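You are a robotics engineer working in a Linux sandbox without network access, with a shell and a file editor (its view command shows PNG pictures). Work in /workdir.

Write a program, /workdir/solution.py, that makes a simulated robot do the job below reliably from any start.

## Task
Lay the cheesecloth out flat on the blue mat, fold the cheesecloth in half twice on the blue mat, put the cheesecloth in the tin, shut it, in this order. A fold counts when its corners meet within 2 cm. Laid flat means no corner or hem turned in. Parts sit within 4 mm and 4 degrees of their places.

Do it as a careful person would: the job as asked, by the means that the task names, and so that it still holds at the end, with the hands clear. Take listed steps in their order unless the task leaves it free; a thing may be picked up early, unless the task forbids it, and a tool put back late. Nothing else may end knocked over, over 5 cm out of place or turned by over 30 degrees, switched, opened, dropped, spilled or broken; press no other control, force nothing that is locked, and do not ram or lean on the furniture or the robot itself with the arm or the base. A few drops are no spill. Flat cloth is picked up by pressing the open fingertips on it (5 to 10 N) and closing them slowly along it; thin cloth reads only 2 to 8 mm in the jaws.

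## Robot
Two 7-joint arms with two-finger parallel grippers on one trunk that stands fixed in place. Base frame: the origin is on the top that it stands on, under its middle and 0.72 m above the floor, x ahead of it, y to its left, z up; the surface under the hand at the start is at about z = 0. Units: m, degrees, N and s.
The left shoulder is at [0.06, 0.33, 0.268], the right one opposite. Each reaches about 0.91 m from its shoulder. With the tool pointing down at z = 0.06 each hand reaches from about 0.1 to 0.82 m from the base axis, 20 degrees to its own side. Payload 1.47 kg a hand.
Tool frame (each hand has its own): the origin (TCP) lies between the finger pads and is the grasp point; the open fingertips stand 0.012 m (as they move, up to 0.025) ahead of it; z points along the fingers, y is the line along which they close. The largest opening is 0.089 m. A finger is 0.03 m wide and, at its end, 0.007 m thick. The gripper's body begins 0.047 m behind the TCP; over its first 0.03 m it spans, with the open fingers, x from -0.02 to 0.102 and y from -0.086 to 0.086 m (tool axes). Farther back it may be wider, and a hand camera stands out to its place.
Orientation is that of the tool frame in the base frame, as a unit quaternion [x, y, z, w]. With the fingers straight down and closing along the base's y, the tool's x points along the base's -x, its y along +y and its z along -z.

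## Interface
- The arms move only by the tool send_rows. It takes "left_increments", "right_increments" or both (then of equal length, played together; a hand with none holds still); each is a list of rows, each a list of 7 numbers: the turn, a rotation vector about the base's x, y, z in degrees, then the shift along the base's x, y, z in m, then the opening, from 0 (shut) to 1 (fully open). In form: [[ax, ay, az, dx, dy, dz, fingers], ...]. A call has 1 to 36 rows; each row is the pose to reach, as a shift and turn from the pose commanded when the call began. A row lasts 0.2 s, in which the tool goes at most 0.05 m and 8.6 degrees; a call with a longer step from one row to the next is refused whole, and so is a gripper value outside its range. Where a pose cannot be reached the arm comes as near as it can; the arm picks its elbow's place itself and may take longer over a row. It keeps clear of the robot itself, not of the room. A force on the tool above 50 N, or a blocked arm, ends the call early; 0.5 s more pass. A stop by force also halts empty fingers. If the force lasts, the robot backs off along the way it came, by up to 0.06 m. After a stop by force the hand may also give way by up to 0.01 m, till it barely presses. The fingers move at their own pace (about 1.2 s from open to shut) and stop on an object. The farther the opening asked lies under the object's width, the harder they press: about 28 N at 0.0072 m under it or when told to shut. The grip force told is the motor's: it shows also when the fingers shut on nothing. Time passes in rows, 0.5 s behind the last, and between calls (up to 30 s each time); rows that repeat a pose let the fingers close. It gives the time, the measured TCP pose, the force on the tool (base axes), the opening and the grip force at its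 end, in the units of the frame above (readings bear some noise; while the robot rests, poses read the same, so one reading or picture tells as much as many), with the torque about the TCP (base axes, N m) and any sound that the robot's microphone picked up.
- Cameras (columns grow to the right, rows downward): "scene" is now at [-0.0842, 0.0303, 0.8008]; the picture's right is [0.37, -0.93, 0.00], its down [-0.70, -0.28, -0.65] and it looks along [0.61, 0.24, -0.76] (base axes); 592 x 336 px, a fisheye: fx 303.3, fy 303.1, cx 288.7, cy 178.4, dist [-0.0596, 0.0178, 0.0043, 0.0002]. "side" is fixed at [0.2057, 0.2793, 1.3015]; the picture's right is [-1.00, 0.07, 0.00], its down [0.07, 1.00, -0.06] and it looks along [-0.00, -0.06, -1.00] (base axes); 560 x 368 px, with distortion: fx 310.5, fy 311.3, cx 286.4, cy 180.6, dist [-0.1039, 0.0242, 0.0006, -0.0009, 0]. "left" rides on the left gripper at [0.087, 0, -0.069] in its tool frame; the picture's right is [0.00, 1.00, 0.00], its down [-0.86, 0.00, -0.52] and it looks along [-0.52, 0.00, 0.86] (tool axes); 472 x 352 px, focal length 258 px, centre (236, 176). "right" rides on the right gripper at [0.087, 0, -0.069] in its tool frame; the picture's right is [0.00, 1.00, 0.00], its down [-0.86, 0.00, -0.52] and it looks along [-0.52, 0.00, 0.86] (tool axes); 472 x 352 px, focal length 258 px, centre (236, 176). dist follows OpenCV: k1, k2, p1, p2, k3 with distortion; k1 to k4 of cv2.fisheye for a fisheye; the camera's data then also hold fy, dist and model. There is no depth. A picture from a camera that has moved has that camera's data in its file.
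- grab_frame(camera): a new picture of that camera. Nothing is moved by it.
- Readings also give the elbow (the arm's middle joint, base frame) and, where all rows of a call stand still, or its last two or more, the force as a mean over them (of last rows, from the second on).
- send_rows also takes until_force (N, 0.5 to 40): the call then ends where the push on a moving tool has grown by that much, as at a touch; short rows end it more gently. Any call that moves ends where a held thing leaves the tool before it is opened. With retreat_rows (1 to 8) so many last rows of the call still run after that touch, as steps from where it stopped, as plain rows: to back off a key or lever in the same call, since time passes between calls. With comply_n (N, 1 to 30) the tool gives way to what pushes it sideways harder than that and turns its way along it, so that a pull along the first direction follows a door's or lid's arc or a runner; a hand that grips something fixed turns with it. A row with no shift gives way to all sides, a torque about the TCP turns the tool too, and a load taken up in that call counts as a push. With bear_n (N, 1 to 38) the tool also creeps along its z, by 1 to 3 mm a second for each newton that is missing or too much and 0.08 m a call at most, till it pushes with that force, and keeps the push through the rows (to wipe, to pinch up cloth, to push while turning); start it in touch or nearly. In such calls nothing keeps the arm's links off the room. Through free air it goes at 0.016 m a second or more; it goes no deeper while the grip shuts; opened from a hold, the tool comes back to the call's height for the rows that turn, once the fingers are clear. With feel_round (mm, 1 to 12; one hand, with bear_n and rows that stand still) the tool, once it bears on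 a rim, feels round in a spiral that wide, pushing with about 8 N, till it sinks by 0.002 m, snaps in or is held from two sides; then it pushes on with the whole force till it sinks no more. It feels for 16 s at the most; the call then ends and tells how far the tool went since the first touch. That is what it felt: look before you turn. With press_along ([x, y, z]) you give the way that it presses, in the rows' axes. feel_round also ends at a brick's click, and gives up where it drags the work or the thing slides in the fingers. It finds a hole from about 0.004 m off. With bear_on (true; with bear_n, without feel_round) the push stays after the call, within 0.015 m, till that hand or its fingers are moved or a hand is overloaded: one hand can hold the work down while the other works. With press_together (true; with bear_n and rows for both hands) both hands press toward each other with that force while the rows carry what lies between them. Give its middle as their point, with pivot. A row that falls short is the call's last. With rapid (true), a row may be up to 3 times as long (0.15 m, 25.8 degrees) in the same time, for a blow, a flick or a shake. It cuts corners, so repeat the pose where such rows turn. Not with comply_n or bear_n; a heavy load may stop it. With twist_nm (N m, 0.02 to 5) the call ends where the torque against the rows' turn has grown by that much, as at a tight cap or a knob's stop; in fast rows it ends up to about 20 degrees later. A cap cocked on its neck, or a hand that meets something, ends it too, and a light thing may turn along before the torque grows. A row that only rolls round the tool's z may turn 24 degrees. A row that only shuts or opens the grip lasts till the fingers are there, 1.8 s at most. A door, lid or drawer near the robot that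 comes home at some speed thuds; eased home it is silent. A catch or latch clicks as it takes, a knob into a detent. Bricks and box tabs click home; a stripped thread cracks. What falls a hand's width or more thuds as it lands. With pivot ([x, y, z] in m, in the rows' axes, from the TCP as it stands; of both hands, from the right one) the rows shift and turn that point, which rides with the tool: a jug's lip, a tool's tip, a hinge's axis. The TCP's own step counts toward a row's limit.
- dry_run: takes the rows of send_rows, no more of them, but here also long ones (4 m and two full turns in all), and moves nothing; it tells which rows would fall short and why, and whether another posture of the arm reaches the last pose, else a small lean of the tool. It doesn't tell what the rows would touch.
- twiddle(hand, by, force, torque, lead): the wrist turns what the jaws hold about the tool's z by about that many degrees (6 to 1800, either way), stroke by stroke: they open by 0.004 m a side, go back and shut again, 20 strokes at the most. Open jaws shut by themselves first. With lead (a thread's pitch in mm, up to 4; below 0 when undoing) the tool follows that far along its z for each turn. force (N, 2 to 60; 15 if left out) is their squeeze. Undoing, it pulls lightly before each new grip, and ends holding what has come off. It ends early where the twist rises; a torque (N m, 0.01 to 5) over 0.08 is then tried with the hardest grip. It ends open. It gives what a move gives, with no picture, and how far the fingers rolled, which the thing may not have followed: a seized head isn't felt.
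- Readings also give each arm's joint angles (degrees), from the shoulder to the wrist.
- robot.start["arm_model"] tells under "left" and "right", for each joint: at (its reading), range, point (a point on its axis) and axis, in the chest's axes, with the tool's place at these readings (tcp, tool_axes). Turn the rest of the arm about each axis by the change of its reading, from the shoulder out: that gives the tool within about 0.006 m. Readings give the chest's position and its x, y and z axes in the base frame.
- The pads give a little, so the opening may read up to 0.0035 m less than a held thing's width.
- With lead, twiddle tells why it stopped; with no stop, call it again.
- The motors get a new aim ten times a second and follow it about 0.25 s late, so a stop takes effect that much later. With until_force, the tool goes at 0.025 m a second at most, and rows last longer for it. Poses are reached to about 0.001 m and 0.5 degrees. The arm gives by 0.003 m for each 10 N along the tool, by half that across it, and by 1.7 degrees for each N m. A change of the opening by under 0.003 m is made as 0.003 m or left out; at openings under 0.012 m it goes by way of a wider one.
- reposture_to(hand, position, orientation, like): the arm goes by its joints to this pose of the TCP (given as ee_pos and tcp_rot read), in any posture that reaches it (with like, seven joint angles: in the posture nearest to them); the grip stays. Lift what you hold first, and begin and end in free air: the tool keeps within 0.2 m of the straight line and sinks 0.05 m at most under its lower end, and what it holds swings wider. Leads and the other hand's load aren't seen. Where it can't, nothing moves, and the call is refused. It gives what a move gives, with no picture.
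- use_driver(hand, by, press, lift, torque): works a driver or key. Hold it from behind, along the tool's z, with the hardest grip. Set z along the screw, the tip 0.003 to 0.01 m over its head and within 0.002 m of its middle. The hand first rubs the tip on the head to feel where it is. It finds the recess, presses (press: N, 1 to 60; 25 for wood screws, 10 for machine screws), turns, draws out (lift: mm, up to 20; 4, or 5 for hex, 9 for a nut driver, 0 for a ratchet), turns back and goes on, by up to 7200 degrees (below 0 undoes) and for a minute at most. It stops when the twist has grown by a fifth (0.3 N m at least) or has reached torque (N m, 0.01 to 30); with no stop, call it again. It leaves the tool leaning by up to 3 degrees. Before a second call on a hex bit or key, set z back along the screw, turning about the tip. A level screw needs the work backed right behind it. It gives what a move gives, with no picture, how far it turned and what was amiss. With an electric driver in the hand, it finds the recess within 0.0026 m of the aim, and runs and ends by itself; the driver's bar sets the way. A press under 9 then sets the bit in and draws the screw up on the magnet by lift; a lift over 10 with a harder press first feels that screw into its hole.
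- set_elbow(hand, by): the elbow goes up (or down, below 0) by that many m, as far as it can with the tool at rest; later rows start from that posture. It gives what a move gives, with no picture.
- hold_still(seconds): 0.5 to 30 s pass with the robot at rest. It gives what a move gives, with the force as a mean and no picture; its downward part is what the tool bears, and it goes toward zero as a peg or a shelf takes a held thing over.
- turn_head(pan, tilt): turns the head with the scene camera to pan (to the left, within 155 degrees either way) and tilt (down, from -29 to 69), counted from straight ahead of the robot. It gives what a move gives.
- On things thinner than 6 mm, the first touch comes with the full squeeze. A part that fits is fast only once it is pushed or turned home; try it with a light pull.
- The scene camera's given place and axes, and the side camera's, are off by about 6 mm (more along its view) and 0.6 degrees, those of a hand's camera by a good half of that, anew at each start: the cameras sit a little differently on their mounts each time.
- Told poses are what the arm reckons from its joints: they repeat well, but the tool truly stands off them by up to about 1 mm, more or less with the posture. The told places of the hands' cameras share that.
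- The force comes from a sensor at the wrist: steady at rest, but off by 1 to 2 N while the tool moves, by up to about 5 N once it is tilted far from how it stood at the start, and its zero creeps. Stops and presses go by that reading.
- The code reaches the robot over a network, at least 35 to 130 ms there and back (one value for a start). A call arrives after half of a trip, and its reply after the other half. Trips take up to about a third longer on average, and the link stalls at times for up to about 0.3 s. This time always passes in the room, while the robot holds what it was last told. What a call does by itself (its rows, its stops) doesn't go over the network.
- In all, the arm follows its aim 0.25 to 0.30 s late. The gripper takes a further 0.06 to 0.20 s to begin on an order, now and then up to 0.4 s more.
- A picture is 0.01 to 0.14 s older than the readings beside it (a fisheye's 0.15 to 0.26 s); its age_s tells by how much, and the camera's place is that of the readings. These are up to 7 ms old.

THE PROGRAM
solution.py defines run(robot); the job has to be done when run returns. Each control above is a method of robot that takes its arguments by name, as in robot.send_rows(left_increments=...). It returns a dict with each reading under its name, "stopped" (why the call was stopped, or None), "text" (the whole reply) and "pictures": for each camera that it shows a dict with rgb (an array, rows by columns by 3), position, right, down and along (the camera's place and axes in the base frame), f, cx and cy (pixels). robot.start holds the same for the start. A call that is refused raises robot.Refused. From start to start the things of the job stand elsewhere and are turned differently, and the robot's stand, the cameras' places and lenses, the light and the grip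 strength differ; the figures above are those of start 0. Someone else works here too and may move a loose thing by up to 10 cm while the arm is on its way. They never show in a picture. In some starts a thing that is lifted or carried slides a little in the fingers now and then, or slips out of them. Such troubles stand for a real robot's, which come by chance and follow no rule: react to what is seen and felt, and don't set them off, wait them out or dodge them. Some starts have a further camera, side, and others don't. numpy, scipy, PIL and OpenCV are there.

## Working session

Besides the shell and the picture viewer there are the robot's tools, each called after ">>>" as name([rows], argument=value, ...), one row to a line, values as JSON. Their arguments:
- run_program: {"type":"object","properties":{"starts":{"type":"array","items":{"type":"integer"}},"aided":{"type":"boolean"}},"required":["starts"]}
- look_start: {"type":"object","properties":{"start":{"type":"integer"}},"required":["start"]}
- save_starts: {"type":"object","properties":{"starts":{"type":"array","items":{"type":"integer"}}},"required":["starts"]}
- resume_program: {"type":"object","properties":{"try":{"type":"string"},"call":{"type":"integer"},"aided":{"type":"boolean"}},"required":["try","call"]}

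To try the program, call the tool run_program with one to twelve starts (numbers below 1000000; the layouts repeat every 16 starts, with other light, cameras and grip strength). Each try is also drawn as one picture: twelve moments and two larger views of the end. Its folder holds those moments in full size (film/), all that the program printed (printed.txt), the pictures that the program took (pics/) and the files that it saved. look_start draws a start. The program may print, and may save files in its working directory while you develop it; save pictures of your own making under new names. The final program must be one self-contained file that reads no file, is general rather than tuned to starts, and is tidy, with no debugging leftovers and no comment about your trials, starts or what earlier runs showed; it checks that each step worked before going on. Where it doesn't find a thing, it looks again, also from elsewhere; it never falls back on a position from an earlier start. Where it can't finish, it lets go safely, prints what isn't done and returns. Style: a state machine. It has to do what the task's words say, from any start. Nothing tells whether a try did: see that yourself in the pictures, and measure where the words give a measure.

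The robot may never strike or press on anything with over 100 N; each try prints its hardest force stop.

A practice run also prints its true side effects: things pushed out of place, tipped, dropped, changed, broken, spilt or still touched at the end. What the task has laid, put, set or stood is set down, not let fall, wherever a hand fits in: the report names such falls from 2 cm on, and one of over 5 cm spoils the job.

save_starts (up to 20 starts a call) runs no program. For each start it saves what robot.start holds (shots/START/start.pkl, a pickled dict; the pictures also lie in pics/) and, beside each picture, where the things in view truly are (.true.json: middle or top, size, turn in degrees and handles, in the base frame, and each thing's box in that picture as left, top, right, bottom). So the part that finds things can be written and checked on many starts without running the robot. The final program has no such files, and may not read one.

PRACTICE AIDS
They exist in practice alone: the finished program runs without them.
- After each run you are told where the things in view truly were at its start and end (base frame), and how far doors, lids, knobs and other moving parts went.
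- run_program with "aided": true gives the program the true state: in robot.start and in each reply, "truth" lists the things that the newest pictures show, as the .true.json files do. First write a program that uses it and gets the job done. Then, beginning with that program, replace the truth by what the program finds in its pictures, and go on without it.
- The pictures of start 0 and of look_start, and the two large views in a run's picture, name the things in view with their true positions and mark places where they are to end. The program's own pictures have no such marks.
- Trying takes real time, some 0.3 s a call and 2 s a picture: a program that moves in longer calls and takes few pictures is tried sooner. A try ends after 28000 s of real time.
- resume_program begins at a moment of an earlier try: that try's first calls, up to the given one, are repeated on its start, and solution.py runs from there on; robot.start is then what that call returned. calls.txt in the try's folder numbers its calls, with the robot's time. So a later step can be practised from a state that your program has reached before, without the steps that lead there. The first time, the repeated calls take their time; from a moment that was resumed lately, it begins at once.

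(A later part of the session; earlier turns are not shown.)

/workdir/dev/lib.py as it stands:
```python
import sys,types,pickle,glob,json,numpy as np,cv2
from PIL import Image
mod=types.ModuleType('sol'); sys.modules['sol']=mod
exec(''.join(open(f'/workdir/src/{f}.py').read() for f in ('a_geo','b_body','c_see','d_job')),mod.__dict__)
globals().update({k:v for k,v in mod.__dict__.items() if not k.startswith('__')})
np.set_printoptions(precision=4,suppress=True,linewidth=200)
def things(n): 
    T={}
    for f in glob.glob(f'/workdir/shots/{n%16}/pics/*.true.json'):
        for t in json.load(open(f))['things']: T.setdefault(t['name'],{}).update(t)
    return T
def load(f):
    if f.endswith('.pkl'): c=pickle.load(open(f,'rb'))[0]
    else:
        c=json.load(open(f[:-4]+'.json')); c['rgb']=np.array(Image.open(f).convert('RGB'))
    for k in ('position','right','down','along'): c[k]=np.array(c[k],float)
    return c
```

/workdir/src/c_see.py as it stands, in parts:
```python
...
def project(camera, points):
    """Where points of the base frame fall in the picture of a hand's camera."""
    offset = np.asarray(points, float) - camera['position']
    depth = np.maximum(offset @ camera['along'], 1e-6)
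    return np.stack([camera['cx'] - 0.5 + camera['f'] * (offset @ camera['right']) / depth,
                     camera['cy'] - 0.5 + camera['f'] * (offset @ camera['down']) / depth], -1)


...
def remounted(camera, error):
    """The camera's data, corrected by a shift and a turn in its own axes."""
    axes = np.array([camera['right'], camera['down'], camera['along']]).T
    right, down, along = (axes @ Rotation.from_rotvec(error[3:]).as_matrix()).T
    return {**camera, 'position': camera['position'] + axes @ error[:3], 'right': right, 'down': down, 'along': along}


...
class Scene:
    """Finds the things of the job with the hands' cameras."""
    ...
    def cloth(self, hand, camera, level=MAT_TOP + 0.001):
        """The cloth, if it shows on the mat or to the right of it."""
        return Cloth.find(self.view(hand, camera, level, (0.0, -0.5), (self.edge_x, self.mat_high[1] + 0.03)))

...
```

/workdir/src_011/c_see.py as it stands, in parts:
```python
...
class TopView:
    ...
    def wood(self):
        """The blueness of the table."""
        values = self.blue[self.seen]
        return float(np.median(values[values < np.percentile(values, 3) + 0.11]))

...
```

```bash
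cd /workdir && grep -H "^TEST" runs/015_start*/log.txt | sed 's/runs.015_start//; s/.log.txt:TEST//' | awk '{print}' | sort -k2,6 -s | cut -c1-140; for n in 7 2 3 4; do echo "-- $n"; sed -n '/== fold_twice/,$p' runs/015_start$n/log.txt | grep "own\|lid\|tin" | grep -v "scooped\|pic.*fold_twice\|lid None\|== " | tail -n 22 | sed 's/, /,/g' | cut -c1-170 | grep -v "pic.*take_lid\|pic.*lidheld"; done
```

```text
2 2 (0.021, 15, 4, 1) gap 0.0031 z 0.0044 corners in [0.016 0.034] up [0.05  0.058]
3 2 (0.021, 15, 4, 1) gap 0.0023 z 0.0046 corners in [0.003 0.004] up [0.038 0.032]
2 2 (0.021, 7, 10, 1) gap 0.0019 z 0.0073 corners in [-0.009 -0.006] up [0.019 0.005]
7 2 (0.021, 7, 10, 1) gap 0.0033 z 0.0051 corners in [0.008 0.021] up [0.043 0.073]
2 2 (0.025, 15, 0, 1) gap 0.0019 z 0.0046 corners in [ 0.026 -0.006] up [0.084 0.004]
4 2 (0.025, 15, 0, 1) gap 0.0027 z 0.0047 corners in [0.058 0.071] up [0.073 0.07 ]
7 2 (0.025, 15, 0, 1) gap 0.0033 z 0.0042 corners in [-0.004  0.009] up [0.045 0.064]
2 2 (0.03, 10, 4, 0.5) gap 0.0105 z 0.0043 corners in [0.029 0.035] up [0.048 0.07 ]
4 2 (0.03, 10, 4, 0.5) gap 0.0075 z 0.0046 corners in [0.013 0.014] up [0.05  0.056]
7 2 (0.03, 10, 4, 0.5) gap 0.0063 z 0.0042 corners in [0.006 0.005] up [0.039 0.045]
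3 2 (0.03, 15, 3, 1) gap 0.0029 z 0.0043 corners in [0.009 0.009] up [0.053 0.051]
4 2 (0.03, 15, 3, 1) gap 0.0031 z 0.0046 corners in [0.015 0.018] up [0.062 0.055]
7 2 (0.03, 15, 3, 1) gap 0.0073 z 0.0043 corners in [0.024 0.023] up [0.055 0.059]
3 2 (0.03, 7, 4, 1) gap 0.0075 z 0.005 corners in [0.011 0.028] up [0.004 0.044]
4 2 (0.03, 7, 4, 1) gap 0.0027 z 0.0047 corners in [0.019 0.021] up [0.063 0.051]
3 2 (0.03, 7, 8, 1) gap 0.0023 z 0.0069 corners in [0.028 0.023] up [0.052 0.054]
4 2 (0.03, 7, 8, 1) gap 0.0031 z 0.0046 corners in [0.028 0.028] up [0.041 0.036]
7 2 (0.03, 7, 8, 1) gap 0.0033 z 0.0037 corners in [0.009 0.022] up [0.047 0.076]
2 2 (0.04, 10, 3, 1) gap 0.0065 z 0.0041 corners in [0.024 0.018] up [0.034 0.049]
3 2 (0.04, 10, 3, 1) gap 0.0052 z 0.0043 corners in [0.024 0.036] up [0.049 0.067]
2 4 (0.03, 10, 7, 1) gap 0.0037 z 0.0064 corners in [0.032 0.037] up [0.078 0.088]
3 4 (0.035, 10, 6, 1) gap 0.0075 z 0.0056 corners in [0.01 0.02] up [0.032 0.05 ]
4 4 (0.04, 10, 5, 1) gap 0.0041 z 0.0057 corners in [0.041 0.06 ] up [0.063 0.064]
7 4 (0.04, 10, 5, 1) gap 0.0069 z 0.0054 corners in [0.017 0.013] up [0.032 0.056]
-- 7
222.1 pic 27 land own [[0.432,0.4,0.004],[0.442,0.398,0.018],[0.44,0.365,0.035],[0.429,0.361,0.034]] open 0.25 top 0.041
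229.1 pic 29 stow own [[0.434,0.402,0.004],[0.444,0.402,0.022],[0.442,0.405,0.025],[0.433,0.395,0.033]] open 0.26 top 0.042
     tin (B([0.352  0.5903] yaw 90.0 0.2170 x 0.2160 top 0.0000),B([0.3523 0.5902] yaw 0.0 0.2168 x 0.2168 top 0.0000))
233.7 pic 30 stow own [[0.434,0.402,0.004],[0.444,0.402,0.022],[0.442,0.405,0.025],[0.433,0.395,0.033]] open 0.26 top 0.042
245.6 pic 32 stow own [[0.401,0.557,0.069],[0.314,0.643,0.219],[0.313,0.649,0.223],[0.286,0.654,0.227]] open 0.14 top 0.229
249.6 pic 33 land own [[0.441,0.58,0.005],[0.418,0.641,0.035],[0.414,0.648,0.041],[0.403,0.645,0.044]] open 0.25 top 0.048
255.4 pic 34 check_stowed own [[0.442,0.579,0.005],[0.433,0.65,0.006],[0.43,0.655,0.006],[0.424,0.649,0.008]] open 0.26 top 0.031
     tin (B([0.3515 0.5893] yaw 0.0 0.2170 x 0.2170 top 0.0000),B([0.3519 0.5892] yaw 0.1 0.2174 x 0.2174 top 0.0000))
255.4 pic 35 check_stowed own [[0.442,0.579,0.005],[0.433,0.65,0.006],[0.43,0.655,0.006],[0.424,0.649,0.008]] open 0.26 top 0.031
     lid (B([0.0265 0.5838] yaw 125.1 0.0843 x 0.0193 top 0.0000),B([0.0263 0.5862] yaw 125.2 0.2240 x 0.2240 top 0.0199))
     lid (B([0.0264 0.5839] yaw 124.8 0.0819 x 0.0159 top 0.0000),B([0.0263 0.5851] yaw 125.2 0.2240 x 0.2240 top 0.0195))
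     lid touch [0.3523 0.5897 0.0572] (np.float64(0.0012000999854021345),np.float64(0.0))
277.3 pic 40 lidon lid [0.353,0.59,0.058] 90.0 0 tin [0.352,0.59,0.025] 90.0
     lid let go [0.3526 0.5906 0.057 ]
284.1 pic 41 check_shut lid [0.353,0.59,0.058] 90.0 0 tin [0.352,0.59,0.025] 90.0
     lid (B([0.3535 0.5908] yaw 90.0 0.0800 x 0.0150 top 0.0000),B([0.354  0.5901] yaw 90.1 0.2240 x 0.2240 top 0.0567))
PRINT The cloth lies folded in the shut tin.
-- 2
246.5 pic 27 land own [[0.444,0.397,0.004],[0.445,0.398,0.008],[0.432,0.402,0.01],[0.425,0.392,0.014]] open 0.25 top 0.05
253.5 pic 29 stow own [[0.444,0.397,0.004],[0.446,0.398,0.007],[0.434,0.402,0.007],[0.43,0.392,0.012]] open 0.25 top 0.032
     tin (B([0.352  0.5896] yaw 0.0 0.2160 x 0.2160 top 0.0000),B([0.3519 0.5896] yaw 0.0 0.2169 x 0.2169 top 0.0000))
257.5 pic 30 stow own [[0.444,0.397,0.004],[0.446,0.398,0.007],[0.434,0.402,0.007],[0.43,0.392,0.012]] open 0.25 top 0.032
271.0 pic 32 stow own [[0.408,0.529,0.199],[0.399,0.53,0.235],[0.386,0.508,0.245],[0.396,0.497,0.239]] open 0.09 top 0.245
275.2 pic 33 land own [[0.411,0.66,0.005],[0.393,0.642,0.049],[0.393,0.642,0.055],[0.405,0.63,0.053]] open 0.23 top 0.055
281.3 pic 34 check_stowed own [[0.41,0.665,0.005],[0.411,0.667,0.006],[0.415,0.666,0.007],[0.417,0.656,0.013]] open 0.25 top 0.035
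     tin (B([0.351  0.5891] yaw 90.0 0.2170 x 0.2160 top 0.0000),B([0.3509 0.5891] yaw -0.0 0.2170 x 0.2170 top 0.0000))
281.3 pic 35 check_stowed own [[0.41,0.665,0.005],[0.411,0.667,0.006],[0.415,0.666,0.007],[0.417,0.656,0.013]] open 0.25 top 0.035
     lid (B([0.0242 0.6324] yaw 78.4 0.0820 x 0.0165 top 0.0000),B([0.0256 0.6334] yaw 78.1 0.2240 x 0.2240 top 0.0196))
     lid (B([0.0248 0.6329] yaw 78.2 0.0812 x 0.0161 top 0.0000),B([0.0256 0.6326] yaw 78.0 0.2240 x 0.2240 top 0.0196))
     lid touch [0.3509 0.5892 0.0572] (np.float64(0.0011002499145292312),np.float64(0.0))
303.2 pic 40 lidon lid [0.351,0.59,0.058] 90.0 0 tin [0.352,0.59,0.025] 90.0
     lid let go [0.3527 0.591  0.0566]
311.8 pic 41 check_shut lid [0.353,0.592,0.058] 90.0 0 tin [0.352,0.59,0.025] 90.0
     lid (B([0.3525 0.5916] yaw 90.0 0.0800 x 0.0150 top 0.0000),B([0.3527 0.5924] yaw 90.1 0.2240 x 0.2240 top 0.0562))
PRINT The cloth lies folded in the shut tin.
-- 3
231.8 pic 26 land own [[0.433,0.388,0.004],[0.45,0.385,0.004],[0.442,0.339,0.037],[0.435,0.327,0.03]] open 0.26 top 0.039
240.0 pic 28 stow own [[0.434,0.388,0.004],[0.45,0.386,0.004],[0.444,0.382,0.006],[0.442,0.372,0.024]] open 0.26 top 0.027
     tin (B([0.3505 0.5891] yaw 180.0 0.2170 x 0.2170 top 0.0000),B([0.351  0.5892] yaw 0.0 0.2175 x 0.2175 top 0.0000))
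245.8 pic 29 stow own [[0.434,0.388,0.004],[0.45,0.386,0.004],[0.444,0.382,0.006],[0.442,0.372,0.024]] open 0.26 top 0.027
258.0 pic 31 stow own [[0.391,0.531,0.067],[0.314,0.646,0.203],[0.3,0.653,0.212],[0.259,0.648,0.232]] open 0.14 top 0.233
262.3 pic 32 land own [[0.411,0.541,0.005],[0.415,0.647,0.005],[0.408,0.649,0.026],[0.398,0.648,0.044]] open 0.22 top 0.045
268.9 pic 33 check_stowed own [[0.411,0.541,0.005],[0.416,0.661,0.005],[0.414,0.657,0.007],[0.414,0.654,0.015]] open 0.24 top 0.036
     tin (B([0.3515 0.5891] yaw 0.0 0.2170 x 0.2170 top 0.0000),B([0.3513 0.5897] yaw -0.0 0.2170 x 0.2170 top 0.0000))
268.9 pic 34 check_stowed own [[0.411,0.541,0.005],[0.416,0.661,0.005],[0.414,0.657,0.007],[0.414,0.654,0.015]] open 0.24 top 0.036
     lid (B([0.001 0.627] yaw 73.3 0.0842 x 0.0155 top 0.0000),B([0.002  0.6288] yaw 73.1 0.2240 x 0.2240 top 0.0188))
     lid (B([0.0014 0.627 ] yaw 73.2 0.0820 x 0.0155 top 0.0000),B([0.0015 0.6283] yaw 73.1 0.2240 x 0.2240 top 0.0189))
     lid touch [0.3513 0.59   0.0568] (np.float64(0.000700099997300075),np.float64(0.0))
291.3 pic 39 lidon lid [0.351,0.59,0.058] 90.0 0 tin [0.352,0.59,0.025] 90.0
     lid let go [0.3525 0.5915 0.0568]
299.7 pic 40 check_shut lid [0.353,0.591,0.058] 90.0 0 tin [0.352,0.59,0.025] 90.0
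     lid (B([0.3525 0.5901] yaw 90.0 0.0810 x 0.0150 top 0.0000),B([0.3522 0.5912] yaw 90.3 0.2240 x 0.2240 top 0.0562))
PRINT The cloth lies folded in the shut tin.
-- 4
235.7 pic 26 land own [[0.476,0.401,0.004],[0.488,0.395,0.005],[0.487,0.361,0.033],[0.478,0.352,0.037]] open 0.26 top 0.04
242.5 pic 28 stow own [[0.477,0.401,0.004],[0.489,0.395,0.007],[0.486,0.4,0.01],[0.485,0.393,0.014]] open 0.26 top 0.025
     tin (B([0.402 0.59 ] yaw 0.0 0.2160 x 0.2160 top 0.0000),B([0.4022 0.59  ] yaw 0.1 0.2166 x 0.2166 top 0.0000))
247.2 pic 29 stow own [[0.477,0.401,0.004],[0.489,0.395,0.007],[0.486,0.4,0.01],[0.485,0.393,0.014]] open 0.26 top 0.025
260.2 pic 31 stow own [[0.46,0.542,0.215],[0.479,0.535,0.2],[0.482,0.508,0.225],[0.427,0.468,0.197]] open 0.09 top 0.232
264.4 pic 32 land own [[0.46,0.639,0.041],[0.475,0.642,0.027],[0.472,0.647,0.039],[0.471,0.633,0.046]] open 0.21 top 0.05
269.0 pic 33 check_stowed own [[0.47,0.668,0.005],[0.481,0.652,0.006],[0.482,0.657,0.007],[0.48,0.653,0.01]] open 0.26 top 0.024
     tin (B([0.4025 0.5895] yaw 90.0 0.2170 x 0.2150 top 0.0000),B([0.4027 0.5896] yaw 0.1 0.2163 x 0.2163 top 0.0000))
269.0 pic 34 check_stowed own [[0.47,0.668,0.005],[0.481,0.652,0.006],[0.482,0.657,0.007],[0.48,0.653,0.01]] open 0.26 top 0.024
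     lid (B([-0.0111  0.5811] yaw 93.4 0.0822 x 0.0226 top 0.0000),B([-0.0093  0.5828] yaw 93.5 0.2240 x 0.2240 top 0.0168))
     lid (B([-0.012   0.5821] yaw 93.5 0.0806 x 0.0160 top 0.0000),B([-0.0111  0.582 ] yaw 93.5 0.2240 x 0.2240 top 0.0184))
     lid touch [0.4022 0.5907 0.0572] (np.float64(0.0009001000789623063),np.float64(0.0))
292.2 pic 39 lidon lid [0.402,0.591,0.058] 90.0 0 tin [0.402,0.59,0.025] 90.0
     lid let go [0.404  0.5917 0.0569]
300.7 pic 40 check_shut lid [0.404,0.592,0.058] 90.0 0 tin [0.402,0.59,0.025] 90.0
     lid (B([0.405  0.5915] yaw 90.0 0.0810 x 0.0140 top 0.0000),B([0.4044 0.5922] yaw 90.1 0.2240 x 0.2240 top 0.0555))
PRINT The cloth lies folded in the shut tin.
```

```bash
cd /workdir && for n in 6 5; do echo "-- $n"; sed -n '/== take_heap/,$p' runs/015_start$n/log.txt | grep -v "^     B\|== recover\|== draw_out\|== halve\|== lay" | awk '/^     C/{c++; if(c>1) next} !/^     C/{c=0} {print}' | sed 's/, /,/g; s/(stage 0; call//' | cut -c1-150; done; grep -B3 -m1 "recover" runs/015_start6/moves.txt | cut -c1-400
```

```text
-- 6
33.8 == take_heap  23)
     pinch {'right': 0.0028}
56.4 == take_trailing_corner  30)
59.3 pic 11 take_trailing_corner own [[0.372,-0.054,0.015],[0.254,0.033,0.005],[0.487,-0.055,0.001],[0.375,-0.262,0.006]] open 0.44 top 0.045
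     C([0.2533 0.0334] ang 97 out 160 run 53,65 sc 0.84)
     pinch {'left': 0.0008}
PRINT take_trailing_corner: the left hand holds no cloth
74.3 note ['stopped (left hand): the held thing left the tool; the commanded pose is now the measured one']
82.6 == assess  43)
86.3 pic 12 assess own [[0.402,-0.138,0.005],[0.442,0.051,0.004],[0.431,-0.15,0.012],[0.387,-0.115,0.003]] open 0.29 top 0.051
     C([ 0.4709 -0.1728] ang 90 out -68 run 57,45 sc 1.00)
86.3 == take_heap  46)
     pinch {'right': 0.0028}
110.7 == take_trailing_corner  53)
113.7 pic 13 take_trailing_corner own [[0.437,-0.068,0.002],[0.373,-0.265,0.006],[0.436,-0.111,0.001],[0.347,0.067,0.004]] open 0.35 top 0.042
     C([0.3175 0.0758] ang 85 out 118 run 65,70 sc 0.78)
     pinch {'left': 0.002}
     span 0.341
143.6 == take_trailing_corner  66)
146.2 pic 14 take_trailing_corner own [[0.338,0.105,0.004],[0.396,-0.04,0.001],[0.318,-0.004,0.002],[0.389,0.214,0.004]] open 0.41 top 0.045
     C([0.2668 0.0235] ang 90 out -167 run 53,39 sc 1.00)
     pinch {'right': 0.0028}
     span 0.324
178.9 == take_trailing_corner  80)
181.9 pic 15 take_trailing_corner own [[0.443,-0.008,0.004],[0.357,-0.248,0.006],[0.427,-0.116,0.001],[0.303,0.075,0.004]] open 0.38 top 0.036
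     C([0.4609 0.0072] ang 92 out 25 run 174,218 sc 0.99)
     pinch {'left': 0.0032}
     span 0.337
205.7 == take_trailing_corner  93)
208.3 pic 16 take_trailing_corner own [[0.395,0.048,0.004],[0.387,-0.08,0.004],[0.374,0.023,0.005],[0.377,0.258,0.01]] open 0.42 top 0.04
     C([ 0.3868 -0.0806] ang 89 out -95 run 138,174 sc 1.00)
     pinch {'right': 0.0028}
     span 0.355
235.5 == take_side_corner  106)
237.6 pic 17 take_side_corner own [[0.369,0.016,0.004],[0.528,-0.186,0.004],[0.362,-0.015,0.01],[0.53,0.177,0.001]] open 0.44 top 0.032
     C([ 0.3596 -0.0163] ang 105 out -171 run 184,30 sc 0.44)
     pinch {'left': 0.0028}
     room 0.045
     span 0.225
266.8 == assess (stage 1; call 119)
271.8 pic 18 assess own [[0.434,0.005,0.007],[0.208,0.045,0.028],[0.199,0.331,0.008],[0.491,0.288,0.004]] open 0.92 top 0.028
PRINT assess: the cloth does not lie as it should
271.8 == give_up  122)
PRINT Not done: lay the cloth out flat,fold it once,fold it again,put it in the tin,shut the tin
PRINT ['give_up'] 1330
-- 5
36.4 == take_heap  23)
     pinch {'right': 0.0029}
60.2 == take_trailing_corner  30)
63.9 pic 11 take_trailing_corner own [[0.422,-0.107,0.001],[0.278,0.038,0.005],[0.429,-0.07,0.008],[0.372,-0.262,0.006]] open 0.34 top 0.052
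     C([0.2787 0.0409] ang 90 out 167 run 91,57 sc 1.00)
     pinch {'left': 0.0}
82.9 pic 12 take_trailing_corner own [[0.422,-0.108,0.001],[0.272,0.035,0.003],[0.429,-0.07,0.008],[0.372,-0.262,0.006]] open 0.35 top 0.051
     C([0.2733 0.0365] ang 91 out 169 run 91,61 sc 1.00)
     pinch {'left': 0.0029}
     span 0.358
105.2 == take_side_corner  50)
109.8 pic 13 take_side_corner own [[0.334,-0.027,0.006],[0.504,0.2,0.005],[0.393,0.017,0.001],[0.521,-0.19,0.001]] open 0.55 top 0.024
     C([ 0.3356 -0.0255] ang 90 out -171 run 146,97 sc 1.00)
     pinch {'left': 0.0029}
     room 0.045
     span 0.212
140.4 == assess (stage 1; call 65)
146.0 pic 14 assess own [[0.199,0.373,0.006],[0.492,0.375,0.005],[0.492,0.082,0.004],[0.2,0.086,0.004]] open 0.98 top 0.012
146.0 == fold_once (stage 1; call 69)
     pinch {'left': 0.0031,'right': 0.0029}
     span 0.279
176.6 == assess (stage 2; call 81)
183.3 pic 15 assess own [[0.48,0.376,0.004],[0.482,0.374,0.007],[0.485,0.08,0.004],[0.478,0.08,0.004]] open 0.49 top 0.017
PRINT assess: the cloth does not lie as it should
183.3 == assess  86)
188.8 pic 16 assess own [[0.48,0.376,0.004],[0.482,0.374,0.007],[0.485,0.08,0.004],[0.478,0.08,0.004]] open 0.49 top 0.017
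     C([0.4851 0.0814] ang 93 out -45 run 301,155 sc 0.97)
188.8 == take_heap  89)
     pinch {'left': 0.0029}
218.4 == take_trailing_corner  98)
221.1 pic 17 take_trailing_corner own [[0.424,-0.091,0.001],[0.304,0.015,0.001],[0.41,0.246,0.004],[0.381,0.064,0.004]] open 0.44 top 0.034
     C([ 0.4261 -0.0923] ang 97 out -96 run 45,91 sc 0.87)
     pinch {'right': 0.0031}
     span 0.361
250.4 == take_side_corner  111)
255.0 pic 18 take_side_corner own [[0.526,-0.191,0.005],[0.331,-0.031,0.001],[0.5,0.208,0.005],[0.366,0.016,0.003]] open 0.52 top 0.028
     C([ 0.3332 -0.0292] ang 95 out -170 run 146,109 sc 0.93)
     pinch {'left': 0.0031}
     room 0.045
     span 0.220
287.8 == assess (stage 1; call 126)
293.4 pic 19 assess own [[0.22,0.102,0.036],[0.203,0.381,0.004],[0.495,0.367,0.004],[0.456,0.073,0.004]] open 0.92 top 0.036
293.4 == smooth (stage 1; call 130)
302.4 == assess (stage 1; call 135)
306.6 pic 20 assess own [[0.22,0.102,0.036],[0.203,0.381,0.004],[0.495,0.367,0.004],[0.456,0.073,0.004]] open 0.92 top 0.036
306.6 == smooth (stage 1; call 138)
315.6 == assess (stage 1; call 143)
321.2 pic 21 assess own [[0.22,0.102,0.036],[0.203,0.381,0.004],[0.495,0.367,0.004],[0.456,0.073,0.004]] open 0.92 top 0.036
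PRINT assess: the cloth does not lie as it should
321.2 == give_up  146)
PRINT Not done: lay the cloth out flat,fold it once,fold it again,put it in the tin,shut the tin
PRINT ['give_up'] 1354
69.2 +4.0 send_rows rub<pinch<take_second<take_trailing_corner | l [0.2904 0.0377 0.0049] -241 [ 0. -1.] g0.8 J[52, 5, 0, 150, 0, 24, -10] F[0.0, 0.6, 8.2]
70.1 +0.9 send_rows move<pinch<take_second<take_trailing_corner | l [0.2858 0.0407 0.0285] -241 [-0.  1.] g0.8 J[52, 1, 0, 150, 0, 30, -9] F[-0.1, -0.2, 0.1]
72.7 +2.6 send_rows move<carry<take_trailing_corner | l [0.3506 0.1499 0.2602] -311 [ 0. -0.] g0.4 J[53, -28, -17, 133, -8, 74, -91] F[0.0, -0.4, -0.3] | r [ 0.3503 -0.1502  0.2597] -134 [-0. -0.] g2.8 J[22, -27, 8, 133, 4, 74, -18] F[0.3, 0.2, 0.4]
74.3 +1.6 reposture_to reposture<go<park<free_hands<recover | l [0.4104 0.2623 0.2451] -262 [0. 0.] g0.0 J[26, -24, -13, 133, -6, 71, -66] F[1.0, 7.0, -1.3] stopped (left hand): the held thing left the tool; the commanded pose is now the measured one
```

```bash
cd /workdir/dev && cat > ov.py <<'EOF'
"""ov.py out cols scale pkl... : pictures with the found outline, corners and true corners"""
from lib import *
from PIL import ImageDraw
import types
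def scene_of(f):
    cam,now,ex=pickle.load(open(f,'rb')); h=f[:-4].split('_')[-1]
    for k in ('position','right','down','along'): cam[k]=np.array(cam[k],float)
    S=Scene(None); S.mount[h]=ex['mount']; S.wood[h]=ex['wood']; S.edge_x=ex['edge_x']; S.mat_low,S.mat_high=ex['mat']
    return S,h,remounted(cam,ex['mount']),now
if __name__=='__main__':
  ims=[]; sc=float(sys.argv[3])
  for f in sys.argv[4:]:
    S,h,cam,now=scene_of(f)
    im=Image.fromarray(cam['rgb']).resize((int(472*sc),int(352*sc)),Image.LANCZOS); d=ImageDraw.Draw(im)
    P=lambda p,z=0.004: project(cam,np.c_[np.atleast_2d(p)[:,:2],np.full(len(np.atleast_2d(p)),z)])*sc
    c=S.cloth(h,cam)
    if c:
        for p,s in zip(P(c.edge)[::2],c.in_sight[::2]): d.point(tuple(p),fill=(0,255,0) if s else (255,0,255))
        for k in c.corners[:3]:
            p=P(k.tip)[0]; d.ellipse([*(p-3),*(p+3)],outline=(255,0,0)); d.text(tuple(p+4),f'{k.score:.1f}',fill=(255,0,0))
    for t in now.get('truth') or []:
        if t['name']=='cheesecloth':
            for p in project(cam,np.array(t['own_corners']))*sc: d.line([p[0]-4,p[1],p[0]+4,p[1]],fill=(0,255,255)); d.line([p[0],p[1]-4,p[0],p[1]+4],fill=(0,255,255))
    d.text((3,3),f.split('runs/')[-1][:-4],fill=(255,255,0)); ims.append(im)
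  cols=int(sys.argv[2]); w,h=ims[0].size; W=Image.new('RGB',(w*cols,h*-(-len(ims)//cols)))
  for i,im in enumerate(ims): W.paste(im,(i%cols*w,i//cols*h))
  W.save(sys.argv[1])
EOF
python3 ov.py /tmp/a.png 4 0.95 ../runs/015_start6/p01[134578]*.pkl ../runs/015_start5/p01[1589]*.pkl ../runs/015_start6/p016* ../runs/015_start6/p012*; grep -A1 "pic 15 \|pic 19 " ../runs/015_start5/log.txt | grep "B("
```

```text
     B([0.3725 0.229 ] yaw 90.0 0.3020 x 0.0810 top 0.0000) fill 0.706 sight 1.00 sides [0.035 0.301 0.042 0.293]
     B([0.3389 0.2288] yaw 176.8 0.2976 x 0.2952 top 0.0000) fill 0.921 sight 1.00 sides [0.288 0.283 0.256 0.293]
```

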